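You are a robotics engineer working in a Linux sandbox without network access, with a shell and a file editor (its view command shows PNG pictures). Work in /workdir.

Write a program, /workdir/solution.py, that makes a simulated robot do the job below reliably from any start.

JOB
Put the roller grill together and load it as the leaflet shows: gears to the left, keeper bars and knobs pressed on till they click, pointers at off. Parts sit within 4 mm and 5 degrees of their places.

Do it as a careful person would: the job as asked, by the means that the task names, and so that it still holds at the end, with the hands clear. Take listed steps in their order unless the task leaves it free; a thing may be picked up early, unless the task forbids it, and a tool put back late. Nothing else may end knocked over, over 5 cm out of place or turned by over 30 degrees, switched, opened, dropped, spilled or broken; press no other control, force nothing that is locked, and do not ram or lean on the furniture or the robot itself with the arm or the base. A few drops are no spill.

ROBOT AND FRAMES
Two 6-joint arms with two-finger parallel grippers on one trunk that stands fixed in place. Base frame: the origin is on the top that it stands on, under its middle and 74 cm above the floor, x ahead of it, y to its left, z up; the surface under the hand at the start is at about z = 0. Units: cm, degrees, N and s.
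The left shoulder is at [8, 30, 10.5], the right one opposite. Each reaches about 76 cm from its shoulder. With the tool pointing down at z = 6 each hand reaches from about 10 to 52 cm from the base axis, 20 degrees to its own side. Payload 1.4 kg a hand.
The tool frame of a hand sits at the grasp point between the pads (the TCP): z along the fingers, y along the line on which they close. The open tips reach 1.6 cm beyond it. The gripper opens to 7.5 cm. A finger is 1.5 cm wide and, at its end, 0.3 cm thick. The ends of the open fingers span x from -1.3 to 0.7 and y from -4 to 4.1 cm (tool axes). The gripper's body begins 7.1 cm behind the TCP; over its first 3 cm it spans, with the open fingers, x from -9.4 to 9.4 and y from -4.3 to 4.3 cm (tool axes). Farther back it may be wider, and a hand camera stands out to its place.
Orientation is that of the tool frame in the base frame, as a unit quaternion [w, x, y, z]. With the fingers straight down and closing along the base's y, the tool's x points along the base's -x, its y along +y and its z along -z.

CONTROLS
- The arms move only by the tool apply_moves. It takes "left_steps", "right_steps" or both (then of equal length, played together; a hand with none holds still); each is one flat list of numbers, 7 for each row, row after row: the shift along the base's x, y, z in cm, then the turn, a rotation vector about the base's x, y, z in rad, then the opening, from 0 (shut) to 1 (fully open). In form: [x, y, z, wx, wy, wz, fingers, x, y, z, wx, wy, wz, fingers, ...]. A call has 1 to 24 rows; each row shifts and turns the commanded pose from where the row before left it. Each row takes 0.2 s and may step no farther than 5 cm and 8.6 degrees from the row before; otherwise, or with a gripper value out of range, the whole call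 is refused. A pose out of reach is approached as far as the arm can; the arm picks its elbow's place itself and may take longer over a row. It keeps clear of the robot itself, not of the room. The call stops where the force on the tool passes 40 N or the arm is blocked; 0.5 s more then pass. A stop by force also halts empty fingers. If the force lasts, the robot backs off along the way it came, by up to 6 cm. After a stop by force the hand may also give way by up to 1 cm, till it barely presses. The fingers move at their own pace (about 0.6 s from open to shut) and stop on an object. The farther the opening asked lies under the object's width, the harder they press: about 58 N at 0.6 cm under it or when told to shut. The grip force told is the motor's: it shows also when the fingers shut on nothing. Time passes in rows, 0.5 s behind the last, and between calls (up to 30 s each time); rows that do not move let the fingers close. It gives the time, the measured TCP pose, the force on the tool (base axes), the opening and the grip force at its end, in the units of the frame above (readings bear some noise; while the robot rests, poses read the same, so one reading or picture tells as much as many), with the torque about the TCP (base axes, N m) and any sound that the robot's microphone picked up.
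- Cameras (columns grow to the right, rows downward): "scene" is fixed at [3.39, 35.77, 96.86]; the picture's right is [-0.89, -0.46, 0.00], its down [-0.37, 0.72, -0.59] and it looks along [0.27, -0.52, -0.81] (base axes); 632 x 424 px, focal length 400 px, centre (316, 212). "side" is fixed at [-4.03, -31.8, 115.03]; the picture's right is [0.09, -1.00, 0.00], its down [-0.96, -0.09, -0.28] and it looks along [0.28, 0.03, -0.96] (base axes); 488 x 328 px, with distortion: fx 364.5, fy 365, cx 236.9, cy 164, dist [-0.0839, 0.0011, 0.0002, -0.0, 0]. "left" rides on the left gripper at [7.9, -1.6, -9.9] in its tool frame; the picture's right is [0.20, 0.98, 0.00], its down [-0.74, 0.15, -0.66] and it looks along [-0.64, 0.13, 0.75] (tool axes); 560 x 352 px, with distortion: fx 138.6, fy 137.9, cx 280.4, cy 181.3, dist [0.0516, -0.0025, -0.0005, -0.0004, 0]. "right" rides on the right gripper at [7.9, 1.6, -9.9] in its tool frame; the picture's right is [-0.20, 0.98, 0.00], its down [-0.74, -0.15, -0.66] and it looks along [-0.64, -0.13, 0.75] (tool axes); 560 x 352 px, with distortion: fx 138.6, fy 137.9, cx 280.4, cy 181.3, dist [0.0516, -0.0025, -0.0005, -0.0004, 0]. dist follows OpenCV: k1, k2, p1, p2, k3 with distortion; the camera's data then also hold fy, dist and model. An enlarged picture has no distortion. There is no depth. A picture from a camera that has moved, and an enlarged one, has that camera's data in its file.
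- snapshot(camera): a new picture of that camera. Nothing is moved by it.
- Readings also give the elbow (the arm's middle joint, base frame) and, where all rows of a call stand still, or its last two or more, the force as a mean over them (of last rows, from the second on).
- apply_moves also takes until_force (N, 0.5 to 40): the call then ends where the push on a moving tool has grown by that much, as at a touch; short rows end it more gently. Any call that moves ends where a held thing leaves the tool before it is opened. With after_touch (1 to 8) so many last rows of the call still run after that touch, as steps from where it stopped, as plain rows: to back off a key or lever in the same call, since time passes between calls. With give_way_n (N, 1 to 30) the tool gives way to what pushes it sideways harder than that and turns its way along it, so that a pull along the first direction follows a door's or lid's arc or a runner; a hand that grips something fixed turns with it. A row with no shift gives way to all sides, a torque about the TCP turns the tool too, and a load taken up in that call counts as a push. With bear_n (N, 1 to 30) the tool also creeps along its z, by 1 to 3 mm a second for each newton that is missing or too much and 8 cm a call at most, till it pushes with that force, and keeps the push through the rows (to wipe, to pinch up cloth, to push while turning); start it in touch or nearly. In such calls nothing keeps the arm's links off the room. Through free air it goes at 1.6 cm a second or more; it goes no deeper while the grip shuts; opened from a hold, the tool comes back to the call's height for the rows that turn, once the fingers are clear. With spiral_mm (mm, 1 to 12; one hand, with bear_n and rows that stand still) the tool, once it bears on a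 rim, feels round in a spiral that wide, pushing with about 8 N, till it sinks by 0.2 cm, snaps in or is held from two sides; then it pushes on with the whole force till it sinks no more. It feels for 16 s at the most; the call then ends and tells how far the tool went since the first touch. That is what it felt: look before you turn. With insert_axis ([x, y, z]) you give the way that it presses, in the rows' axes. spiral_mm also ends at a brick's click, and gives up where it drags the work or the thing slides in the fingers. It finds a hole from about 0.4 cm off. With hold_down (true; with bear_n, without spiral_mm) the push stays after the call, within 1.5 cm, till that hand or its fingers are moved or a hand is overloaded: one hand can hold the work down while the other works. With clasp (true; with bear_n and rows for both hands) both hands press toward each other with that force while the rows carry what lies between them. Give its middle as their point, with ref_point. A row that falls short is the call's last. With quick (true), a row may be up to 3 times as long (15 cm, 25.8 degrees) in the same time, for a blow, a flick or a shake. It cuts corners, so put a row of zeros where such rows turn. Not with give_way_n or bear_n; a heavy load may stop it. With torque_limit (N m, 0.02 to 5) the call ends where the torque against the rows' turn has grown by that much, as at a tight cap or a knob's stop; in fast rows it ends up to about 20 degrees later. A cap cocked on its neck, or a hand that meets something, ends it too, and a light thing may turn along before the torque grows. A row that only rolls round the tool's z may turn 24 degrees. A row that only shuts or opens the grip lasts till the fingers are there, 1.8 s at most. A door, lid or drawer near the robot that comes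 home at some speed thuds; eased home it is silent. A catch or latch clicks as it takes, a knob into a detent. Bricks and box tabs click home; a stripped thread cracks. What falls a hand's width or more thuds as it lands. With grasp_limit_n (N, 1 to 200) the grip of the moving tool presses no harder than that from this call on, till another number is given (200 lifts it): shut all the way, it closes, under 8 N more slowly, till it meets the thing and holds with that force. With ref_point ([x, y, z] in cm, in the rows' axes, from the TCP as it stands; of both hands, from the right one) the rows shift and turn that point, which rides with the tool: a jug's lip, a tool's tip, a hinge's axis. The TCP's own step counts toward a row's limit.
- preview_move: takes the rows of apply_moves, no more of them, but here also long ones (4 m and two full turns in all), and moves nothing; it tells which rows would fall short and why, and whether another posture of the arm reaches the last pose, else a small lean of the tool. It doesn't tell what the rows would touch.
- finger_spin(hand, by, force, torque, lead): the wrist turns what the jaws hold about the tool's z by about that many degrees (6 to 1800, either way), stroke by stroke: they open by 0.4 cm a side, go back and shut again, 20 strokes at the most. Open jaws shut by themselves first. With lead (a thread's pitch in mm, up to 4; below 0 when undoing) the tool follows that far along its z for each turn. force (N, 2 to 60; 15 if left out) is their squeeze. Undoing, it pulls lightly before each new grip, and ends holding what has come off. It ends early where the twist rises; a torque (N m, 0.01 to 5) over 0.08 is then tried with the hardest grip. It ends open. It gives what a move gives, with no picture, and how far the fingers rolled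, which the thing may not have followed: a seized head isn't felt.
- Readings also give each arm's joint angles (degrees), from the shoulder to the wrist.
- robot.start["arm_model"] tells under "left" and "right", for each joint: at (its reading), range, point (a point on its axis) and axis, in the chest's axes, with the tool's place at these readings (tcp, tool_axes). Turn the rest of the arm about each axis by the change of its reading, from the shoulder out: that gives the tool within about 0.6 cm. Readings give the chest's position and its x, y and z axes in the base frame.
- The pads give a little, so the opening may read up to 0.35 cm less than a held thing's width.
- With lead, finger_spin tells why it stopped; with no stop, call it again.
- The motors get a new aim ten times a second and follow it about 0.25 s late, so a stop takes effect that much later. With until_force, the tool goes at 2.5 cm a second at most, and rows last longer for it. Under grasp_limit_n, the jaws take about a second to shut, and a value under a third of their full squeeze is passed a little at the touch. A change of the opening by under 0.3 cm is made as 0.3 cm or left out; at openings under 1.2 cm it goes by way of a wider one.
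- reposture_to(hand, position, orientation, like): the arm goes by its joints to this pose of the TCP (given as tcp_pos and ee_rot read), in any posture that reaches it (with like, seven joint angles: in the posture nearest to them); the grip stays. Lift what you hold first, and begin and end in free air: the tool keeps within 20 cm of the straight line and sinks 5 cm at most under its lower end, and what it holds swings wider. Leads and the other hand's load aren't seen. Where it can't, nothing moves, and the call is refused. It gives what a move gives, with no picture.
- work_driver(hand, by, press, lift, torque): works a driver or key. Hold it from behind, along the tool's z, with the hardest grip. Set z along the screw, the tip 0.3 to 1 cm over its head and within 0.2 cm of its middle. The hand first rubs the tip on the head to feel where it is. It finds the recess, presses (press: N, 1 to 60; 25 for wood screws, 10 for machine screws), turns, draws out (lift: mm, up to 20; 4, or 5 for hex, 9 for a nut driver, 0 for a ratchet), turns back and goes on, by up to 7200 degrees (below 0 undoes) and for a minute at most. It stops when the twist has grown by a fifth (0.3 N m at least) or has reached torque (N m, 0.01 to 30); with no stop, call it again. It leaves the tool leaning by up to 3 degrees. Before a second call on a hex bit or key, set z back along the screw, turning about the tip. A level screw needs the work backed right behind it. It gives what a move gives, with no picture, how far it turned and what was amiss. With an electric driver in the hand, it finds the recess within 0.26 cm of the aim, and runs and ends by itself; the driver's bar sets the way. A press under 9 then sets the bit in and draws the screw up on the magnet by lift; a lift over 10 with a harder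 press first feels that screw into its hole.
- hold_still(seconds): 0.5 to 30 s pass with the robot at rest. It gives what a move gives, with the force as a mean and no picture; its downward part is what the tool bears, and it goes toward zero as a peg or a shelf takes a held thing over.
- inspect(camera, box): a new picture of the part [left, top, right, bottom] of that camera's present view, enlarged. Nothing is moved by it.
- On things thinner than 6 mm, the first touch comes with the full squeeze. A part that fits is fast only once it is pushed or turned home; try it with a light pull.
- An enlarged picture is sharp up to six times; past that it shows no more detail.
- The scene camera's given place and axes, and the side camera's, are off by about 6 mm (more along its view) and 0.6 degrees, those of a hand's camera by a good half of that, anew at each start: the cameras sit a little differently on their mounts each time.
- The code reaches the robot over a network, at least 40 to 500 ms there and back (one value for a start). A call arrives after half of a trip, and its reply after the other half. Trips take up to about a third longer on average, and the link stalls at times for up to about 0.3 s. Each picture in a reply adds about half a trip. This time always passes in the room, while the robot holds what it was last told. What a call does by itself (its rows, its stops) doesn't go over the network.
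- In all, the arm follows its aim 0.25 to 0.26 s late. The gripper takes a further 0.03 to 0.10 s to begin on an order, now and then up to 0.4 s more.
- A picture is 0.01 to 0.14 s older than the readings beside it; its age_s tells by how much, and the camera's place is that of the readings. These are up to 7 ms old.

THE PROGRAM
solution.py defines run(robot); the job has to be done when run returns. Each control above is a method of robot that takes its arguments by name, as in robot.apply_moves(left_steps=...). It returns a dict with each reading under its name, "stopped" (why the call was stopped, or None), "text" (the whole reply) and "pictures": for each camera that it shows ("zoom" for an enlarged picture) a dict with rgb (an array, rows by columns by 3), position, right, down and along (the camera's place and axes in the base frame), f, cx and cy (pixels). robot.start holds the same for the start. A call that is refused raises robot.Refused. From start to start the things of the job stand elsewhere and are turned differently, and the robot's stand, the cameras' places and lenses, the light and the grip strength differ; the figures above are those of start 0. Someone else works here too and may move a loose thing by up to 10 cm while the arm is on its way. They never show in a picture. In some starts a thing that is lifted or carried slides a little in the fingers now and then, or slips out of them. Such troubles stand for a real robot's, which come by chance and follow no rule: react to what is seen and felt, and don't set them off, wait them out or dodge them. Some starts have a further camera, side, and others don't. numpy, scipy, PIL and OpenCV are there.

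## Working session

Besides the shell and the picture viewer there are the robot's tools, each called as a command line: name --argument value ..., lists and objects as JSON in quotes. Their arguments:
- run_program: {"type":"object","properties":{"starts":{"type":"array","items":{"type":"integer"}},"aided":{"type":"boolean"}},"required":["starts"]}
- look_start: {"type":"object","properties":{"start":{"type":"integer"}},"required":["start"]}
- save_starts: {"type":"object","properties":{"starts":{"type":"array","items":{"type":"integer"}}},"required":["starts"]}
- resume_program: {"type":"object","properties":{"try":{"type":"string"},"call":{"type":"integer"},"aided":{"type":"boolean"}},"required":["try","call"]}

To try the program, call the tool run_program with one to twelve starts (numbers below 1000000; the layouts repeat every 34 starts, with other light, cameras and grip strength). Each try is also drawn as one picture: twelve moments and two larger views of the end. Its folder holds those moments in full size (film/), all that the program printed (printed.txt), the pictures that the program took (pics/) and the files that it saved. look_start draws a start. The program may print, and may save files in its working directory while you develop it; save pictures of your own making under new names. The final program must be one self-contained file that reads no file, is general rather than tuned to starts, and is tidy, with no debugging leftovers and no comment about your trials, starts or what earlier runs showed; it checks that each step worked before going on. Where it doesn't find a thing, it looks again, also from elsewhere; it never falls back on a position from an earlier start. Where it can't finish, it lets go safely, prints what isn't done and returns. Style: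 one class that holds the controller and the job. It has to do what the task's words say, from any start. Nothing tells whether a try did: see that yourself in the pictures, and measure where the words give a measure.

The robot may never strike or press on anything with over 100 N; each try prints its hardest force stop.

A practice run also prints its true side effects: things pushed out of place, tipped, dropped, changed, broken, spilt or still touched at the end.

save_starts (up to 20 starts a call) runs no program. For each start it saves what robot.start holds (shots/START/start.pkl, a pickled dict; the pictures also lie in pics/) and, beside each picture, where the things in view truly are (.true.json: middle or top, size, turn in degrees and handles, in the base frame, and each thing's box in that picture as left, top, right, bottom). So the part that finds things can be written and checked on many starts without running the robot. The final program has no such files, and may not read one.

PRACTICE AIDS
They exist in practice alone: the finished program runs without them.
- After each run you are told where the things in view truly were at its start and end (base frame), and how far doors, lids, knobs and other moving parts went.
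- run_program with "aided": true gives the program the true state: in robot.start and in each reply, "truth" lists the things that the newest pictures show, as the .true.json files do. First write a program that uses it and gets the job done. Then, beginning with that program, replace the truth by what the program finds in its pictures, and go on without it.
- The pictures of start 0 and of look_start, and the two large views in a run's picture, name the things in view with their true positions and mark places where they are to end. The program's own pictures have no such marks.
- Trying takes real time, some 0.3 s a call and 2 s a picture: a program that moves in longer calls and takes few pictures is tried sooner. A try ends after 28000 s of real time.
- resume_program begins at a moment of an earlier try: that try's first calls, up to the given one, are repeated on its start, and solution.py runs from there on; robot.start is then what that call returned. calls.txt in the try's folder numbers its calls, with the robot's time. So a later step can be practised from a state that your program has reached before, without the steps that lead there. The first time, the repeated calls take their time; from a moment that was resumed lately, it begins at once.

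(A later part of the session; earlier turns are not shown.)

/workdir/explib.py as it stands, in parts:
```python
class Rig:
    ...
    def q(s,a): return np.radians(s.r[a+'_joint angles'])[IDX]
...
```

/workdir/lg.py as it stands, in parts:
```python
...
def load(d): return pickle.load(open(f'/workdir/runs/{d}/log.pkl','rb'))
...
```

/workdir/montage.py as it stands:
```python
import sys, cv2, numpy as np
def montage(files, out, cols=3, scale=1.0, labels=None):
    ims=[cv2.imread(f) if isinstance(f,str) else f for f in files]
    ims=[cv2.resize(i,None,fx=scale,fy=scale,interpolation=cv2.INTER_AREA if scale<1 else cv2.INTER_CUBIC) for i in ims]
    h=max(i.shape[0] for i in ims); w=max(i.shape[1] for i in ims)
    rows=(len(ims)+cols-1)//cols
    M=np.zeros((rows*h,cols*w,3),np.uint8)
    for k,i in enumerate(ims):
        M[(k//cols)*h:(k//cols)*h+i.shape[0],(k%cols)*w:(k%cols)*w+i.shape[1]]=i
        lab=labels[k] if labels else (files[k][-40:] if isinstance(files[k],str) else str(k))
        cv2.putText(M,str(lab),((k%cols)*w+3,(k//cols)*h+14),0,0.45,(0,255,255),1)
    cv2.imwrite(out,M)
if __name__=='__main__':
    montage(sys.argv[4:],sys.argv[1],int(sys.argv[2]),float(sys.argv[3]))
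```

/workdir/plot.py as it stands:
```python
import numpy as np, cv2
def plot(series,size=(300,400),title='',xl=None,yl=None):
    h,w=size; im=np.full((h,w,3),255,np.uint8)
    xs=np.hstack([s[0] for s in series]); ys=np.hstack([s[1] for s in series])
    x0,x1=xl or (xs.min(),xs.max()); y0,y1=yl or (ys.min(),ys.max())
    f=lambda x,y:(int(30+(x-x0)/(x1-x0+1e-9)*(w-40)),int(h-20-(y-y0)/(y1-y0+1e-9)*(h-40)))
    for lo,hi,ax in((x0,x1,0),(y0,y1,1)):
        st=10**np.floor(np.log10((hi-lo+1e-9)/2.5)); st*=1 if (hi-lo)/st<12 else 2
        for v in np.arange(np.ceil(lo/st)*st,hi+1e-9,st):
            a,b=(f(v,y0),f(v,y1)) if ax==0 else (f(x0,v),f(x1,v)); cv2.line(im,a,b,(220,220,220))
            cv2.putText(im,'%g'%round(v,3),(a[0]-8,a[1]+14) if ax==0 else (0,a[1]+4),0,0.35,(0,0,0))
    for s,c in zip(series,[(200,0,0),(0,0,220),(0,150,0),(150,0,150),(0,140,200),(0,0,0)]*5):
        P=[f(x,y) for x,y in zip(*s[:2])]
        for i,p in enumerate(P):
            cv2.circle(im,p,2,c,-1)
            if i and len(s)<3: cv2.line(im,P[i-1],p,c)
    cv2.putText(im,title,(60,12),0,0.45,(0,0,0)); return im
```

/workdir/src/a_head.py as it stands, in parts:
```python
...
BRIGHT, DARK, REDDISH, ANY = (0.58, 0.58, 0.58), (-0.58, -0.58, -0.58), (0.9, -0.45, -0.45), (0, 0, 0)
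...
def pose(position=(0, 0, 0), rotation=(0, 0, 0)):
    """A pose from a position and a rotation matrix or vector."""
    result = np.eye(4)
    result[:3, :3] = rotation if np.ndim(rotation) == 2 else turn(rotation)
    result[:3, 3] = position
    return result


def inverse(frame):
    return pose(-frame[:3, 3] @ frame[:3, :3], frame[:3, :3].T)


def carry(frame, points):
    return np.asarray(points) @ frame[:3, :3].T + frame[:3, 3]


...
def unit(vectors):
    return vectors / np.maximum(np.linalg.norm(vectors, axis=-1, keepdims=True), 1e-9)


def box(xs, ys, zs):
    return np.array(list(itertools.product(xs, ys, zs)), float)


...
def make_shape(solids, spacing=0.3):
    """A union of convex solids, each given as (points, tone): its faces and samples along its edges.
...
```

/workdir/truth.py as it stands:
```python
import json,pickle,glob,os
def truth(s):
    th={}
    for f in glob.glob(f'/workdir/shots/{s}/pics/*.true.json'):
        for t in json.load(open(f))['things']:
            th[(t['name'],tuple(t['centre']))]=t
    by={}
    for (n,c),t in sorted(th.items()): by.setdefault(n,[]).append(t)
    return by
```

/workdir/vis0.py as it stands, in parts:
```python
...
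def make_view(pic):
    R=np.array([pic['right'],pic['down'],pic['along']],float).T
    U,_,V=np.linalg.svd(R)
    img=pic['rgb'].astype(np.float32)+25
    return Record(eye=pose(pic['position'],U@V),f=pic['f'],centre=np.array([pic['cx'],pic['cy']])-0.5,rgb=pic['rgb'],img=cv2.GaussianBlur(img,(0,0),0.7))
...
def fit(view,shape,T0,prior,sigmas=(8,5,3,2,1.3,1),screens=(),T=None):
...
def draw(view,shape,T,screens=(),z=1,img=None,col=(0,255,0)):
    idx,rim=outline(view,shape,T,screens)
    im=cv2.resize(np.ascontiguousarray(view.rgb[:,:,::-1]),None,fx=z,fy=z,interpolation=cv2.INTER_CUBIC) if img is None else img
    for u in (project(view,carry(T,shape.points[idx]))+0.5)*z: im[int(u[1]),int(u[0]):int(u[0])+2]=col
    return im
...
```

```bash
cd /workdir; cat > t7.py <<'EOF'
import pickle,numpy as np,cv2
from plot import plot
np.set_printoptions(precision=2,suppress=True,linewidth=170)
rows=[]
for s in (9,2):
    rec=pickle.load(open(f'runs/009_start{s}/rec.pkl','rb'))
    r=[x for x in rec if x['tag']=='ramp']
    c=np.array([x['c'] for x in r]); q=np.array([x['q2'] for x in r])
    rows.append(np.hstack([plot([(c[:,j],q[:,j]-c[:,j])],(300,300),f'J{j+1}') for j in range(6)]))
    for x in rec:
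        if x['tag']!='ramp': print(s,x['tag'],x['c'] if x['tag']=='away' else '',x['q2']-x['c'],x['p'],x['t'])
cv2.imwrite('m.png',np.vstack(rows))
EOF
python t7.py
```

```text
9 rest  [-0.3  -1.44 -0.24  0.95 -0.94 -0.95] [-0.41  0.24  0.98] 88.9
9 rest  [-0.31 -1.39 -0.26  1.05 -0.99 -0.94] [-0.44  0.25  0.95] 91.7
9 rest  [-0.33 -1.49 -0.02  0.84 -1.13 -1.05] [-0.46  0.24  0.91] 94.5
9 rest  [-0.34 -1.34 -0.19  0.99 -1.18 -1.05] [-0.45  0.23  0.89] 97.4
9 rest  [-0.27 -1.32 -0.14  0.97 -1.05 -1.01] [-0.46  0.22  0.85] 100.2
9 rest  [-0.26 -1.35 -0.01  0.87 -1.04 -1.  ] [-0.47  0.22  0.81] 103.0
9 away [ 2.  2.  2. -2. -2. -2.] [-0.28 -0.84 -1.22  2.02  0.65  0.92] [-1.04 -1.15 -1.19] 104.2
9 dither9_1  [ 0.27  1.18  0.29  0.05 -0.51 -0.25] [-0.2  -0.25 -0.95] 107.2
9 away [-2. -2. -2.  2.  2.  2.] [ 0.07  1.25  1.34 -1.57 -1.48 -1.16] [0.77 1.23 0.82] 108.4
9 dither9_1  [-0.17 -0.39  0.4   0.44  0.34  0.53] [-0.2   0.32 -0.03] 111.4
9 away [2. 2. 2. 2. 2. 2.] [-0.57 -0.55 -1.28 -1.25 -1.23 -1.12] [-0.83 -0.49 -1.47] 112.6
9 dither9_1  [0.15 1.29 0.28 0.36 0.53 0.7 ] [-0.1   0.06 -1.07] 115.6
9 away [ 2.  2. -2.  2.  2. -2.] [-0.35 -0.7   1.08 -1.35 -1.17  1.17] [-0.34 -0.81 -0.47] 116.8
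9 dither9_1  [ 0.18  1.09  0.18  0.45  0.66 -0.37] [-0.09  0.16 -0.91] 119.8
9 away [-2.  2.  2. -2.  2.  2.] [ 0.31 -0.81 -1.64  2.14 -0.89 -0.8 ] [ 0.71  1.24 -1.04] 121.0
9 dither9_2  [ 0.02  0.4   0.26 -0.35  0.32  0.48] [ 0.11 -0.01 -0.37] 125.9
9 away [ 2. -2. -2.  2. -2.  2.] [-0.2   1.44  1.27 -1.46  1.45 -0.84] [-0.84 -1.26  0.75] 127.1
9 dither9_2  [ 0.22  0.09 -0.41  0.41  0.2   0.47] [-0.07 -0.11  0.12] 131.9
9 away [-2. -2. -2. -2. -2. -2.] [0.19 1.65 0.3  2.27 1.39 0.99] [0.99 0.8  1.18] 133.1
9 dither9_2  [0.   0.47 0.13 0.4  0.02 0.08] [-0.14  0.08 -0.44] 138.0
9 away [-2. -2. -2.  2.  2.  2.] [ 0.3   1.01  1.59 -1.37 -1.19 -0.89] [0.56 1.24 0.8 ] 139.2
9 dither9_2  [0.24 0.48 0.33 0.16 0.45 0.56] [-0.15 -0.   -0.54] 144.0
9 away [-2.  2.  2. -2. -2.  2.] [ 0.39 -1.44 -0.55  1.46  1.29 -0.76] [ 0.25  0.82 -1.09] 145.2
9 dither5_1  [ 0.15  0.5   0.36 -0.4  -0.32  0.77] [-0.05 -0.26 -0.47] 147.4
9 away [ 2.  2. -2.  2.  2.  2.] [-0.22 -1.39  1.33 -1.28 -1.1  -0.72] [-0.57 -0.93 -0.13] 148.6
9 dither5_1  [0.61 0.31 0.15 0.41 0.75 1.21] [-0.3  -0.17 -0.35] 150.8
9 away [ 2.  2.  2. -2.  2. -2.] [-0.07 -1.08 -1.22  1.84 -0.96  1.75] [-0.7  -0.79 -1.07] 152.1
9 dither5_1  [ 0.42  0.87  0.46 -0.14  0.76 -0.15] [-0.07 -0.04 -0.85] 154.3
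9 away [ 2.  2.  2.  2. -2. -2.] [ 0.13 -1.09 -1.5  -0.78  1.74  1.57] [-1.38 -0.96 -1.03] 155.5
9 dither5_1  [ 0.15  0.9   0.56  0.42  0.   -0.01] [-0.31  0.06 -0.97] 157.8
9 away [-2. -2.  2.  2. -2.  2.] [ 0.05  1.56 -1.17 -1.11  1.29 -0.87] [-0.01  1.24 -0.25] 159.0
9 dither5_2  [-0.13  0.24  0.25  0.07 -0.02  0.3 ] [-0.04  0.1  -0.31] 162.2
9 away [ 2. -2.  2.  2. -2. -2.] [-0.62  1.55 -0.62 -1.39  1.1   1.19] [-1.34 -0.56 -0.54] 163.4
9 dither5_2  [-0.19 -0.1   0.45 -0.16 -0.06  0.01] [-0.03  0.15 -0.17] 166.6
9 away [ 2.  2.  2. -2.  2. -2.] [-0.33 -1.65 -0.22  1.58 -1.1   1.17] [-0.87 -0.47 -1.22] 167.9
9 dither5_2  [-0.16  0.13  0.44 -0.28  0.43  0.04] [ 0.1   0.21 -0.31] 171.1
9 away [-2.  2. -2. -2.  2.  2.] [-0.02 -1.47  1.76  1.42 -1.12 -0.98] [ 1.2   1.18 -0.15] 172.3
9 dither5_2  [ 0.09  0.05  0.5  -0.24  0.35  0.55] [-0.05  0.03 -0.29] 175.5
2 rest  [-0.51 -1.5  -0.56  1.02 -1.07 -0.77] [-0.29  0.29  1.2 ] 83.0
2 rest  [-0.51 -1.44 -0.53  1.05 -1.11 -0.76] [-0.31  0.28  1.15] 85.8
2 rest  [-0.46 -1.46 -0.45  0.98 -1.12 -0.83] [-0.33  0.26  1.12] 88.5
2 rest  [-0.29 -1.31 -0.4   0.93 -0.65 -0.41] [-0.31  0.23  0.99] 91.3
2 rest  [-0.29 -1.22 -0.47  1.02 -0.72 -0.52] [-0.32  0.22  0.96] 94.0
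2 rest  [-0.27 -1.27 -0.32  0.92 -0.71 -0.5 ] [-0.34  0.22  0.92] 96.7
2 away [ 2.  2.  2. -2. -2. -2.] [-0.3  -0.89 -1.27  2.08  0.99  0.59] [-0.98 -1.03 -1.15] 97.8
2 dither9_1  [ 0.28  0.95  0.77 -0.2  -0.23 -0.18] [-0.24 -0.15 -1.04] 100.8
2 away [-2. -2. -2.  2.  2.  2.] [ 0.24  1.39  0.89 -1.1  -1.07 -0.97] [0.75 1.23 0.91] 101.9
2 dither9_1  [ 0.02 -0.19 -0.25  0.85  0.49  0.33] [-0.17  0.22  0.15] 104.8
2 away [2. 2. 2. 2. 2. 2.] [-0.4  -1.02 -0.72 -1.18 -1.06 -0.74] [-1.11 -0.43 -1.48] 106.0
2 dither9_1  [0.16 0.85 0.68 0.41 0.44 0.27] [-0.29  0.16 -1.01] 108.9
2 away [ 2.  2. -2.  2.  2. -2.] [-0.28 -1.05  0.96 -1.24 -0.95  0.7 ] [-0.35 -0.75 -0.19] 110.0
2 dither9_1  [ 0.18  0.85  0.12  0.5   0.71 -0.14] [-0.1   0.16 -0.72] 113.0
2 away [-2.  2.  2. -2.  2.  2.] [ 0.2  -1.02 -0.84  1.41 -0.94 -0.66] [ 0.73  1.29 -1.25] 114.2
2 dither9_2  [ 0.05  0.25  0.23 -0.19  0.22  0.06] [ 0.03  0.01 -0.28] 119.0
2 away [ 2. -2. -2.  2. -2.  2.] [-0.25  1.5   1.33 -1.41  1.28 -0.6 ] [-0.88 -1.27  0.68] 120.1
2 dither9_2  [0.16 0.45 0.11 0.06 0.38 0.14] [-0.02 -0.   -0.38] 124.8
2 away [-2. -2. -2. -2. -2. -2.] [0.41 1.43 1.18 1.39 1.48 0.72] [0.95 0.69 0.94] 125.9
2 dither9_2  [0.18 0.18 0.44 0.05 0.24 0.19] [-0.17  0.02 -0.38] 130.8
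2 away [-2. -2. -2.  2.  2.  2.] [ 0.29  1.69  0.72 -0.91 -0.88 -0.73] [0.77 1.22 0.78] 131.9
2 dither9_2  [0.13 0.37 0.33 0.01 0.29 0.01] [-0.08  0.04 -0.45] 136.7
2 away [-2.  2.  2. -2. -2.  2.] [ 0.36 -1.29 -0.79  1.62  1.49 -0.37] [ 0.32  0.84 -1.07] 137.8
2 dither5_1  [ 0.1   0.63  0.85 -0.35 -0.03  0.66] [-0.15 -0.06 -0.85] 139.9
2 away [ 2.  2. -2.  2.  2.  2.] [-0.31 -1.34  1.62 -1.68 -0.94 -0.61] [-0.46 -0.88 -0.28] 141.1
2 dither5_1  [0.11 0.57 0.03 0.42 0.78 0.48] [-0.04  0.15 -0.47] 143.4
2 away [ 2.  2.  2. -2.  2. -2.] [-0.24 -1.24 -0.9   1.65 -0.77  0.95] [-0.63 -0.56 -1.13] 144.5
2 dither5_1  [ 0.21  0.68  0.71 -0.36  0.96  0.06] [ 0.03  0.13 -0.84] 146.6
2 away [ 2.  2.  2.  2. -2. -2.] [-0.02 -1.09 -1.13 -1.12  1.45  1.12] [-1.36 -0.91 -1.2 ] 147.8
2 dither5_1  [0.34 0.87 0.64 0.78 0.17 0.27] [-0.52  0.06 -1.04] 149.9
2 away [-2. -2.  2.  2. -2.  2.] [ 0.22  1.52 -0.95 -1.29  1.08 -0.77] [-0.11  1.09 -0.32] 151.0
2 dither5_2  [0.24 0.19 0.25 0.08 0.25 0.38] [-0.15 -0.06 -0.28] 154.2
2 away [ 2. -2.  2.  2. -2. -2.] [-0.14  1.53 -0.62 -1.49  1.47  0.99] [-1.43 -0.75 -0.53] 155.4
2 dither5_2  [0.1  0.25 0.05 0.22 0.45 0.3 ] [-0.04  0.07 -0.23] 158.5
2 away [ 2.  2.  2. -2.  2. -2.] [-0.24 -1.25 -0.75  1.35 -0.77  1.18] [-0.58 -0.61 -1.17] 159.7
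2 dither5_2  [ 0.08  0.45  0.13 -0.24  0.39  0.28] [ 0.11 -0.02 -0.35] 162.8
2 away [-2.  2. -2. -2.  2.  2.] [ 0.55 -1.46  1.61  1.16 -0.53 -0.44] [ 1.21  0.86 -0.05] 164.0
2 dither5_2  [ 0.14  0.38  0.45 -0.37  0.37  0.36] [ 0.02 -0.03 -0.47] 167.1
```

View /workdir/m.png

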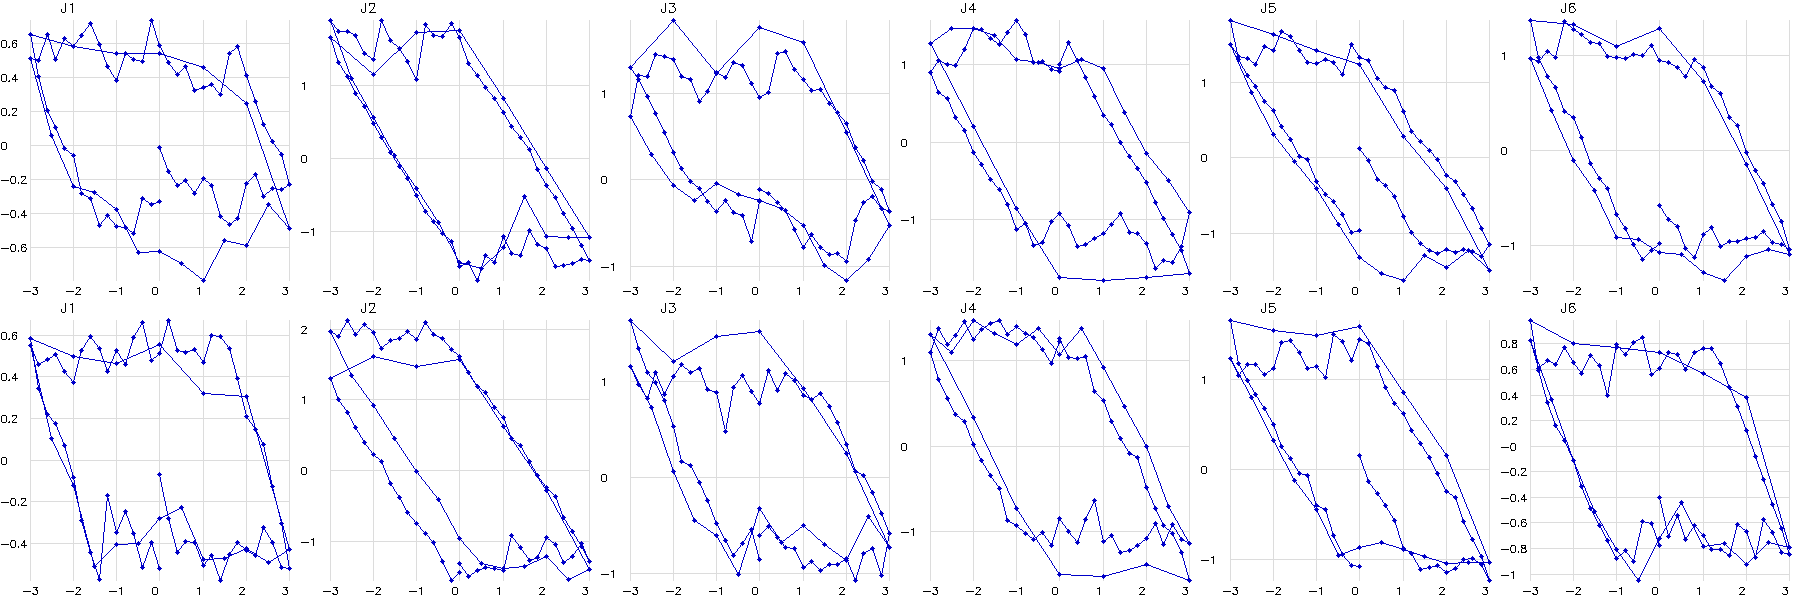

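```bash
cd /workdir; cat > t7.py <<'EOF'
import pickle,numpy as np,cv2
from plot import plot
np.set_printoptions(precision=2,suppress=True,linewidth=170)
rows=[]
for s in (9,2):
    rec=pickle.load(open(f'runs/009_start{s}/rec.pkl','rb'))
    r=[x for x in rec if x['tag']=='ramp']
    c=np.array([x['c'] for x in r]); q=np.array([x['q'] for x in r]); q2=np.array([x['q2'] for x in r])
    rows.append(np.hstack([plot([(c[:,j],q[:,j]-c[:,j]),(c[:,j],q2[:,j]-c[:,j],0)],(300,300),f'J{j+1}') for j in range(6)]))
    print((q-q2).mean(0),(q-q2).std(0))
    for x in rec:
        if x['tag']=='rest': print(x['q'],x['F'])
cv2.imwrite('m.png',np.vstack(rows))
d=pickle.load(open('shots/9/start.pkl','rb'))
print({k:v for k,v in d.items() if k not in('pictures','text')})
print({k:v for k,v in d['pictures']['left'].items() if k!='rgb'})
EOF
python t7.py
```

```text
[ 0.    0.05 -0.07  0.03 -0.   -0.01] [0.04 0.06 0.08 0.08 0.06 0.06]
[-0.38 -1.4  -0.38  1.06 -1.08 -1.01] [1.2, 1.2, 1.2]
[-0.38 -1.4  -0.28  1.06 -1.08 -1.01] [0.6, 0.6, 1.4]
[-0.28 -1.3  -0.28  1.06 -1.08 -1.01] [0.3, -0.1, 1.0]
[-0.28 -1.3  -0.18  0.96 -1.08 -1.01] [-0.8, 0.2, 1.3]
[-0.28 -1.3  -0.18  0.96 -1.08 -1.01] [0.1, -0.3, 1.0]
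[-0.28 -1.3  -0.08  0.96 -1.08 -1.01] [0.1, 0.9, 1.0]
[ 0.02 -0.02 -0.01  0.02  0.    0.01] [0.04 0.05 0.09 0.07 0.06 0.05]
[-0.47 -1.56 -0.53  0.95 -1.07 -0.8 ] [0.2, 0.1, 1.3]
[-0.47 -1.56 -0.43  0.95 -1.07 -0.8 ] [0.0, 0.1, 0.7]
[-0.47 -1.56 -0.43  0.95 -1.07 -0.8 ] [0.9, 0.8, 0.8]
[-0.27 -1.36 -0.33  0.95 -0.67 -0.5 ] [-1.6, 0.4, 0.6]
[-0.27 -1.26 -0.33  0.95 -0.67 -0.4 ] [0.1, 0.7, 1.1]
[-0.27 -1.26 -0.33  0.95 -0.67 -0.4 ] [0.1, 0.2, 0.3]
{'stopped': None, 'time': 0.0, 'left_tcp_pos': [39.96, 29.16, 10.76], 'left_ee_rot': [0.002, -0.005, 1.0, -0.012], 'left_contact_force': [-0.2, 0.0, -0.5], 'left_moment': [-0.02, 0.03, -0.01], 'left_width': 7.5, 'left_grip_force': 0.1, 'left_joint angles': [0.6, 24.7, 0.0, 78.3, 76.7, 88.6, 1.2], 'left_elbow': [18.99, 29.89, 34.5], 'right_tcp_pos': [39.87, -29.26, 13.36], 'right_ee_rot': [0.013, 0.004, 1.0, 0.009], 'right_contact_force': [0.2, -0.5, 0.2], 'right_moment': [0.02, 0.01, -0.02], 'right_width': 7.5, 'right_grip_force': 0.0, 'right_joint angles': [0.6, 23.7, 0.0, 73.7, 81.2, 89.0, 1.0], 'right_elbow': [18.61, -29.92, 34.71], 'chest position': [0.01, -0.01, 10.51], 'chest axes': [[1.0, 0.0, 0.0], [0.0, 1.0, 0.0], [0.0, 0.0, 1.0]], 'head pan, tilt': [-14.8, 52.3], 'arm_model': {'left': {'at': [0.6, 24.71, 0.0, 78.32, 76.72, 88.63, 1.16], 'range': [[-148.0, 173.0], [-88.0, 118.0], [0.0, 0.0], [2.0, 175.0], [-88.0, 88.0], [2.0, 178.0], [-118.0, 118.0]], 'point': [[6.0, 30.0, -4.09], [8.0, 29.98, 0.0], [8.0, 29.98, 0.0], [19.04, 29.86, 23.99], [44.26, 29.6, 24.31], [48.24, 29.56, 16.92], [44.3, 29.51, 13.38]], 'axis': [[0.0, 0.0, -1.0], [0.0105, 0.9999, 0.0], [0.0, 0.0, 0.0], [0.0105, 0.9999, 0.0], [0.0105, 0.9999, 0.0], [0.9999, -0.0105, 0.0043], [-0.004, 0.024, 0.9997]], 'slides': [False, False, False, False, False, False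, False], 'tcp': [39.96, 29.16, 0.26], 'tool_axes': [[-0.9999, -0.0098, -0.0038], [-0.0097, 0.9997, -0.024], [0.004, -0.024, -0.9997]]}, 'right': {'at': [0.63, 23.66, 0.0, 73.68, 81.19, 89.03, 1.02], 'range': [[-148.0, 173.0], [-88.0, 118.0], [0.0, 0.0], [2.0, 175.0], [-88.0, 88.0], [2.0, 178.0], [-118.0, 118.0]], 'point': [[6.0, -30.0, -4.09], [8.0, -29.98, 0.0], [8.0, -29.98, 0.0], [18.6, -29.86, 24.18], [43.66, -29.58, 27.0], [47.8, -29.54, 19.71], [43.94, -29.52, 16.08]], 'axis': [[0.0, 0.0, 1.0], [-0.0111, 0.9999, 0.0], [0.0, 0.0, 0.0], [-0.0111, 0.9999, 0.0], [-0.0111, 0.9999, 0.0], [-0.9996, -0.0111, -0.0256], [0.0254, 0.0172, -0.9995]], 'slides': [False, False, False, False, False, False, False], 'tcp': [39.87, -29.26, 2.87], 'tool_axes': [[-0.9997, 0.0068, -0.0253], [0.0063, 0.9998, 0.0174], [0.0254, 0.0172, -0.9995]]}}}
{'position': array([32.01, 27.59, 20.71]), 'right': array([-0.21,  0.98, -0.02]), 'down': array([0.73, 0.18, 0.66]), 'along': array([ 0.65,  0.12, -0.75]), 'f': 138.6, 'cx': 280.4, 'cy': 181.3, 'fy': 137.9, 'dist': array([ 0.05, -0.  , -0.  , -0.  ,  0.  ]), 'model': 'radial', 'age_s': 0.021}
```

View /workdir/m.png

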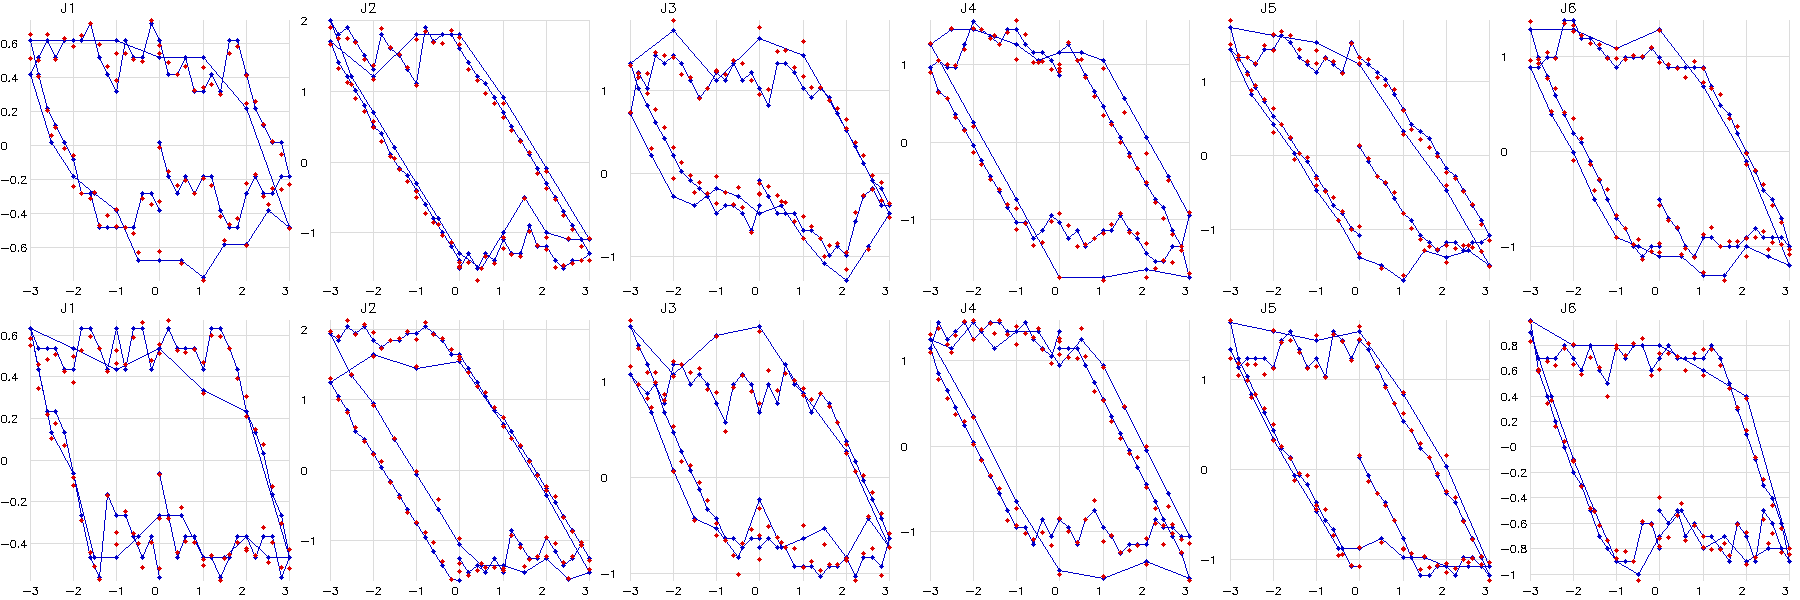

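```bash
cd /workdir
ls shots/0 shots/0/pics; python - <<'EOF'
import glob
from montage import montage
f=[glob.glob(f'/workdir/shots/{s}/pics/*scene.png')[0] for s in (0,2,5,8,11,14,18,21,26,29,31,32)]
montage(f,'/workdir/m.png',3,0.95,labels=[0,2,5,8,11,14,18,21,26,29,31,32])
EOF
```

```text
shots/0:
pics
start.pkl

shots/0/pics:
000_left.json
000_left.png
000_left.true.json
000_right.json
000_right.png
000_right.true.json
000_scene.json
000_scene.png
000_scene.true.json
000_side.json
000_side.png
000_side.true.json
```

View /workdir/m.png

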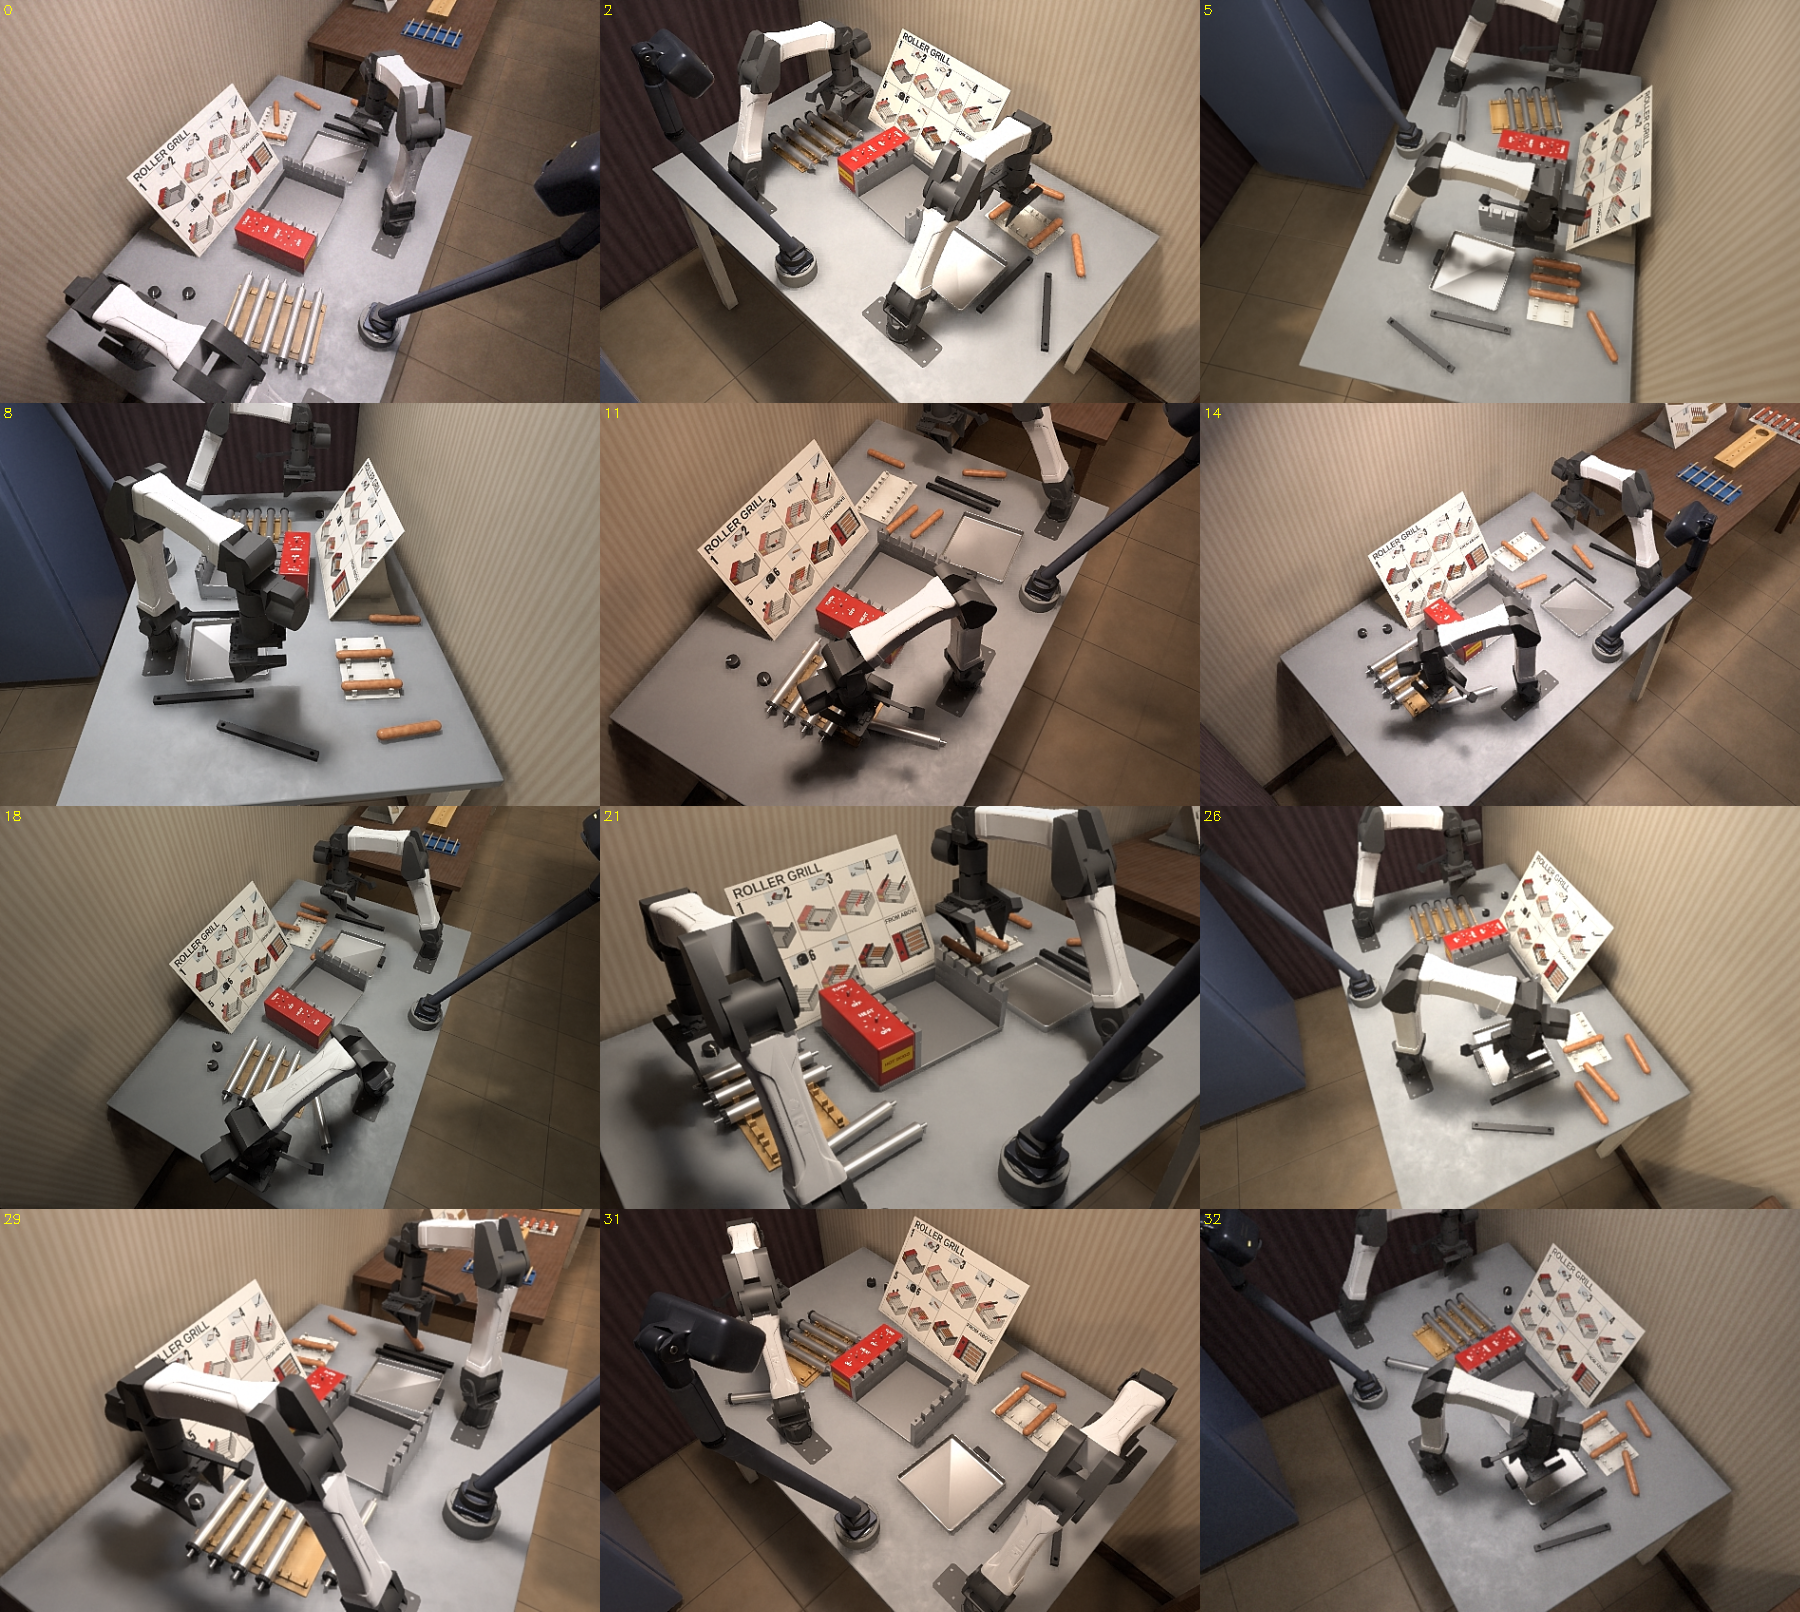

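save_starts --starts '[34,36,39,42,68,70]'

```text
shots/34: start.pkl, pics/000_scene.true.json, pics/000_right.true.json, pics/000_left.true.json, pics/000_side.true.json
shots/36: start.pkl, pics/000_scene.true.json, pics/000_right.true.json, pics/000_left.true.json, pics/000_side.true.json
shots/39: start.pkl, pics/000_scene.true.json, pics/000_right.true.json, pics/000_left.true.json, pics/000_side.true.json
shots/42: start.pkl, pics/000_scene.true.json, pics/000_right.true.json, pics/000_left.true.json, pics/000_side.true.json
shots/68: start.pkl, pics/000_scene.true.json, pics/000_right.true.json, pics/000_left.true.json, pics/000_side.true.json
shots/70: start.pkl, pics/000_scene.true.json, pics/000_right.true.json, pics/000_left.true.json, pics/000_side.true.json
```

```bash
cd /workdir; python - <<'EOF'
import glob
from montage import montage
from truth import truth
S=(0,34,68,2,36,70)
f=[glob.glob(f'/workdir/shots/{s}/pics/*scene.png')[0] for s in S]
montage(f,'/workdir/m.png',3,0.8,labels=S)
for s in S:
    t=truth(s); print(s,[(k[:6],[x['centre'][:2] for x in v][:2]) for k,v in t.items() if k in('roller grill','keeper bar','dial knob')])
EOF
```

```text
0 [('dial k', [[47.7, 14.5], [55.9, 18.4]]), ('keeper', [[31.1, -66.6], [32.7, -60.9]]), ('roller', [[33.8, -18.8]])]
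34 [('dial k', [[47.7, 14.5], [55.9, 18.4]]), ('keeper', [[31.1, -66.6], [32.7, -60.9]]), ('roller', [[33.8, -18.8]])]
68 [('dial k', [[47.7, 14.5], [55.9, 18.4]]), ('keeper', [[31.1, -66.6], [32.7, -60.9]]), ('roller', [[33.8, -18.8]])]
2 [('dial k', [[54.4, 42.0], [62.8, 39.5]]), ('keeper', [[32.5, -39.8], [33.1, -51.1]]), ('roller', [[37.1, 0.0]])]
36 [('dial k', [[54.4, 42.0], [62.8, 39.5]]), ('keeper', [[32.5, -39.8], [33.1, -51.1]]), ('roller', [[37.1, 0.0]])]
70 [('dial k', [[54.4, 42.0], [62.8, 39.5]]), ('keeper', [[32.5, -39.8], [33.1, -51.1]]), ('roller', [[37.1, 0.0]])]
```

View /workdir/m.png

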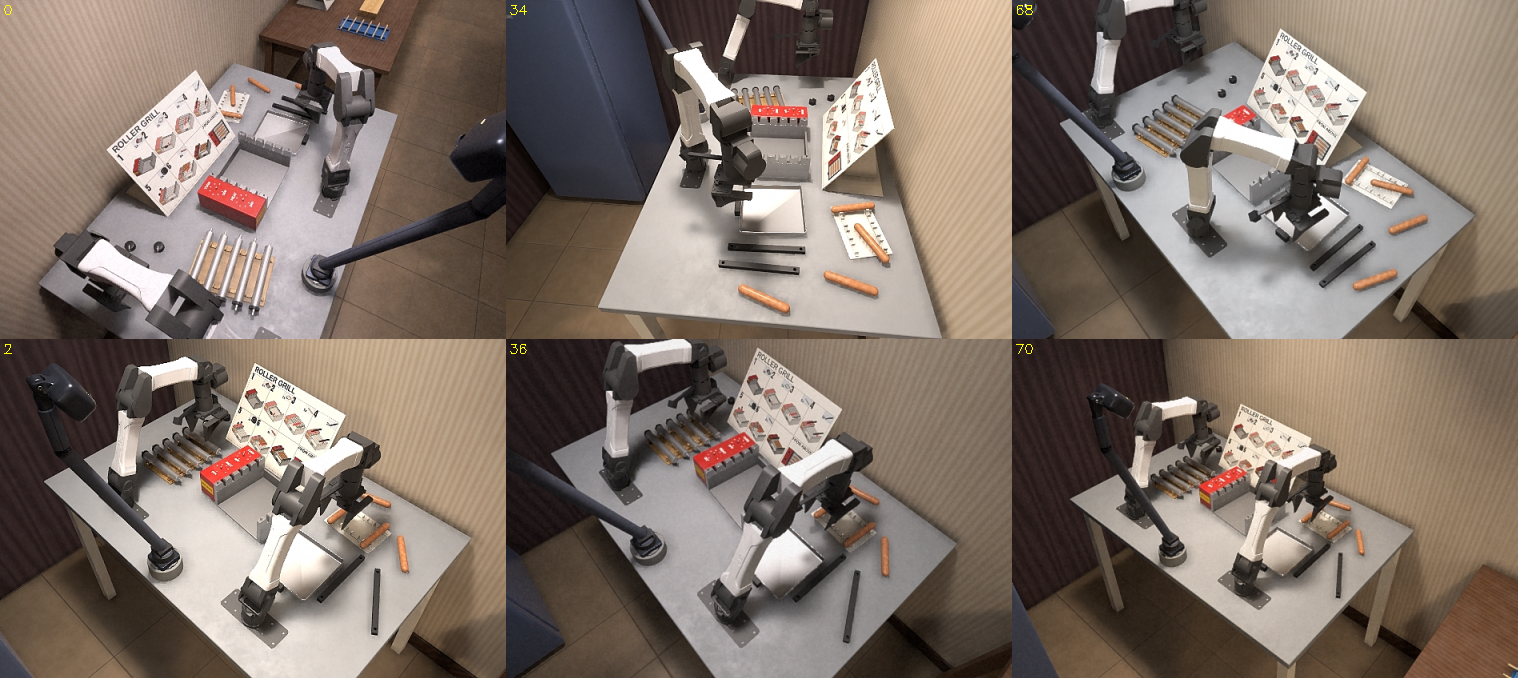

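```bash
cd /workdir; cat > t8.py <<'EOF'
exec(open('vis0.py').read())
import pickle
from truth import truth
from montage import montage
np.set_printoptions(precision=2,suppress=True,linewidth=170)
def pic(s): return pickle.load(open(f'shots/{s}/start.pkl','rb'))['pictures']['scene']
def ray(p,u):
    u=np.array(u)/0.8; return np.array(p['position']),unit(np.array(p['along'])+np.array(p['right'])*(u[0]-p['cx'])/p['f']+np.array(p['down'])*(u[1]-p['cy'])/p['f'])
def tri(l):
    A=0;b=0
    for s,u in l:
        o,d=ray(pic(s),u); M=np.eye(3)-np.outer(d,d); A=A+M; b=b+M@o
    return np.linalg.solve(A,b)
TL=tri([(0,(106,153)),(34,(371,58)),(68,(269,29))]); TR=tri([(0,(196,70)),(34,(388,129)),(68,(354,93))]); BR=tri([(34,(316,190)),(68,(316,165))])
o,d=ray(pic(0),(167,217)); BL=o-d*o[2]/d[2]
print(TL,TR,BR,BL)
W=np.linalg.norm(TL-TR); H=np.linalg.norm(TR-BR); print(W,H)
EOF
python t8.py
```

```text
[67.36  3.61 25.85] [ 64.13 -38.91  26.39] [ 49.73 -39.6    3.19] [52.43  3.84  0.  ]
42.64441299245317 27.31149780856975
```

```bash
cd /workdir; cat > t8.py <<'EOF'
exec(open('vis0.py').read())
import pickle
from truth import truth
from montage import montage
np.set_printoptions(precision=2,suppress=True,linewidth=170)
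def pic(s): return pickle.load(open(f'shots/{s}/start.pkl','rb'))['pictures']['scene']
lean=np.radians(30)
sh=make_shape([(carry(pose((0,0,0),X*-lean),box((-21.2,21.2),(0,0.1),(0,30))),BRIGHT)],1.5)
ims=[]
for s in range(34):
    v=make_view(pic(s)); g=truth(s)['roller grill'][0]; best=None
    for dx in (46,50,54,58):
      for dy in (-5,0,5):
        T0=inverse(v.eye)@pose((dx,g['centre'][1]+dy,0),Z*-np.pi/2)
        r=fit(v,sh,T0,np.diag([1/25,1/25,4,3000,3000,100]),(10,6,3,2,1.3,1))
        if r and(best is None or r.score>best.score): best=r
    T=v.eye@best.T
    print(s,g['centre'][:2],g['yaw'],T[:3,3],np.degrees(np.arctan2(T[1,0],T[0,0])).round(1),round(best.score,2),(T[:2,3]-g['centre'][:2]))
    if s in(0,5,8,11,14,29): ims.append(draw(v,sh,best.T))
montage(ims,'m.png',3,0.8)
EOF
python t8.py
```

```text
0 [33.8, -18.8] -89.0 [ 50.6  -17.2    0.71] -93.5 0.87 [16.8  1.6]
1 [34.4, 1.0] -96.0 [52.3   2.83  0.09] -89.5 0.73 [17.9   1.83]
2 [37.1, 0.0] -95.0 [52.33  5.12 -0.23] -92.5 0.69 [15.23  5.12]
3 [35.7, -18.5] -91.0 [ 53.79 -14.63   0.27] -89.5 0.87 [18.09  3.87]
4 [37.2, -4.1] -98.0 [53.84 -0.54  0.51] -93.0 0.73 [16.64  3.56]
5 [39.2, -9.4] -92.0 [53.85 -4.61  0.21] -90.5 0.84 [14.65  4.79]
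6 [39.6, -10.5] -89.0 [52.32 -5.7   0.21] -89.6 0.78 [12.72  4.8 ]
7 [35.2, 2.3] -91.0 [47.93  3.15  0.61] -89.6 0.76 [12.73  0.85]
8 [29.4, -5.8] 172.0 [47.65 -4.61  0.98] -91.7 0.86 [18.25  1.19]
9 [34.6, -3.8] -98.0 [49.21 -1.13  0.71] -89.6 0.8 [14.61  2.67]
10 [35.5, 1.4] -98.0 [54.06  6.95  0.9 ] -91.9 0.86 [18.56  5.55]
11 [33.4, 21.9] -91.0 [51.43 23.03  0.95] -92.0 0.86 [18.03  1.13]
12 [35.0, -3.9] -94.0 [48.41 -5.11 -0.35] -90.5 0.72 [13.41 -1.21]
13 [36.7, -10.2] -90.0 [51.3   1.34  0.13] -90.7 0.64 [14.6  11.54]
14 [38.4, 22.6] -91.0 [52.42 20.35  0.04] -86.1 0.84 [14.02 -2.25]
15 [37.6, -20.4] -87.0 [ 49.95 -10.72   0.19] -91.8 0.81 [12.35  9.68]
16 [36.7, 0.6] -84.0 [50.81  4.06  0.41] -91.1 0.83 [14.11  3.46]
17 [34.5, 0.0] -88.0 [51.48  2.97  0.25] -89.5 0.75 [16.98  2.97]
18 [34.1, 11.1] -99.0 [52.94 12.26  0.87] -91.4 0.86 [18.84  1.16]
19 [33.9, -9.7] -97.0 [50.47 -7.09  0.02] -89.9 0.78 [16.57  2.61]
20 [32.9, -19.6] -94.0 [ 51.4  -17.13   0.37] -88.2 0.87 [18.5   2.47]
21 [37.9, -7.6] -92.0 [51.97 -8.59  1.02] -86.0 0.73 [14.07 -0.99]
22 [36.4, -7.1] -90.0 [51.61 -8.94  0.36] -89.7 0.76 [15.21 -1.84]
23 [31.8, -9.3] -84.0 [51.56 -6.42 -0.05] -89.9 0.73 [19.76  2.88]
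24 [36.7, -9.0] -94.0 [51.63 -5.33 -0.18] -93.0 0.77 [14.93  3.67]
25 [32.2, -19.6] -87.0 [ 52.42 -16.77   0.62] -85.3 0.87 [20.22  2.83]
26 [40.2, -8.5] -88.0 [52.86 -5.77  0.75] -88.6 0.83 [12.66  2.73]
27 [38.6, -5.0] -84.0 [55.23 -0.6   0.84] -87.7 0.81 [16.63  4.4 ]
28 [39.5, 6.8] -89.0 [53.81  7.23 -0.29] -89.2 0.67 [14.31  0.43]
29 [29.6, -7.9] 177.0 [47.13  0.14  0.6 ] -88.3 0.66 [17.53  8.04]
30 [33.3, -16.1] -90.0 [ 48.99 -11.1    0.47] -91.4 0.81 [15.69  5.  ]
31 [33.7, 21.3] -87.0 [52.77 30.25  1.23] -93.1 0.86 [19.07  8.95]
32 [38.3, -19.8] -84.0 [ 54.65 -15.83   0.76] -87.7 0.86 [16.35  3.97]
33 [34.4, -7.7] -89.0 [51.91 -5.07 -0.07] -87.8 0.72 [17.51  2.63]
```

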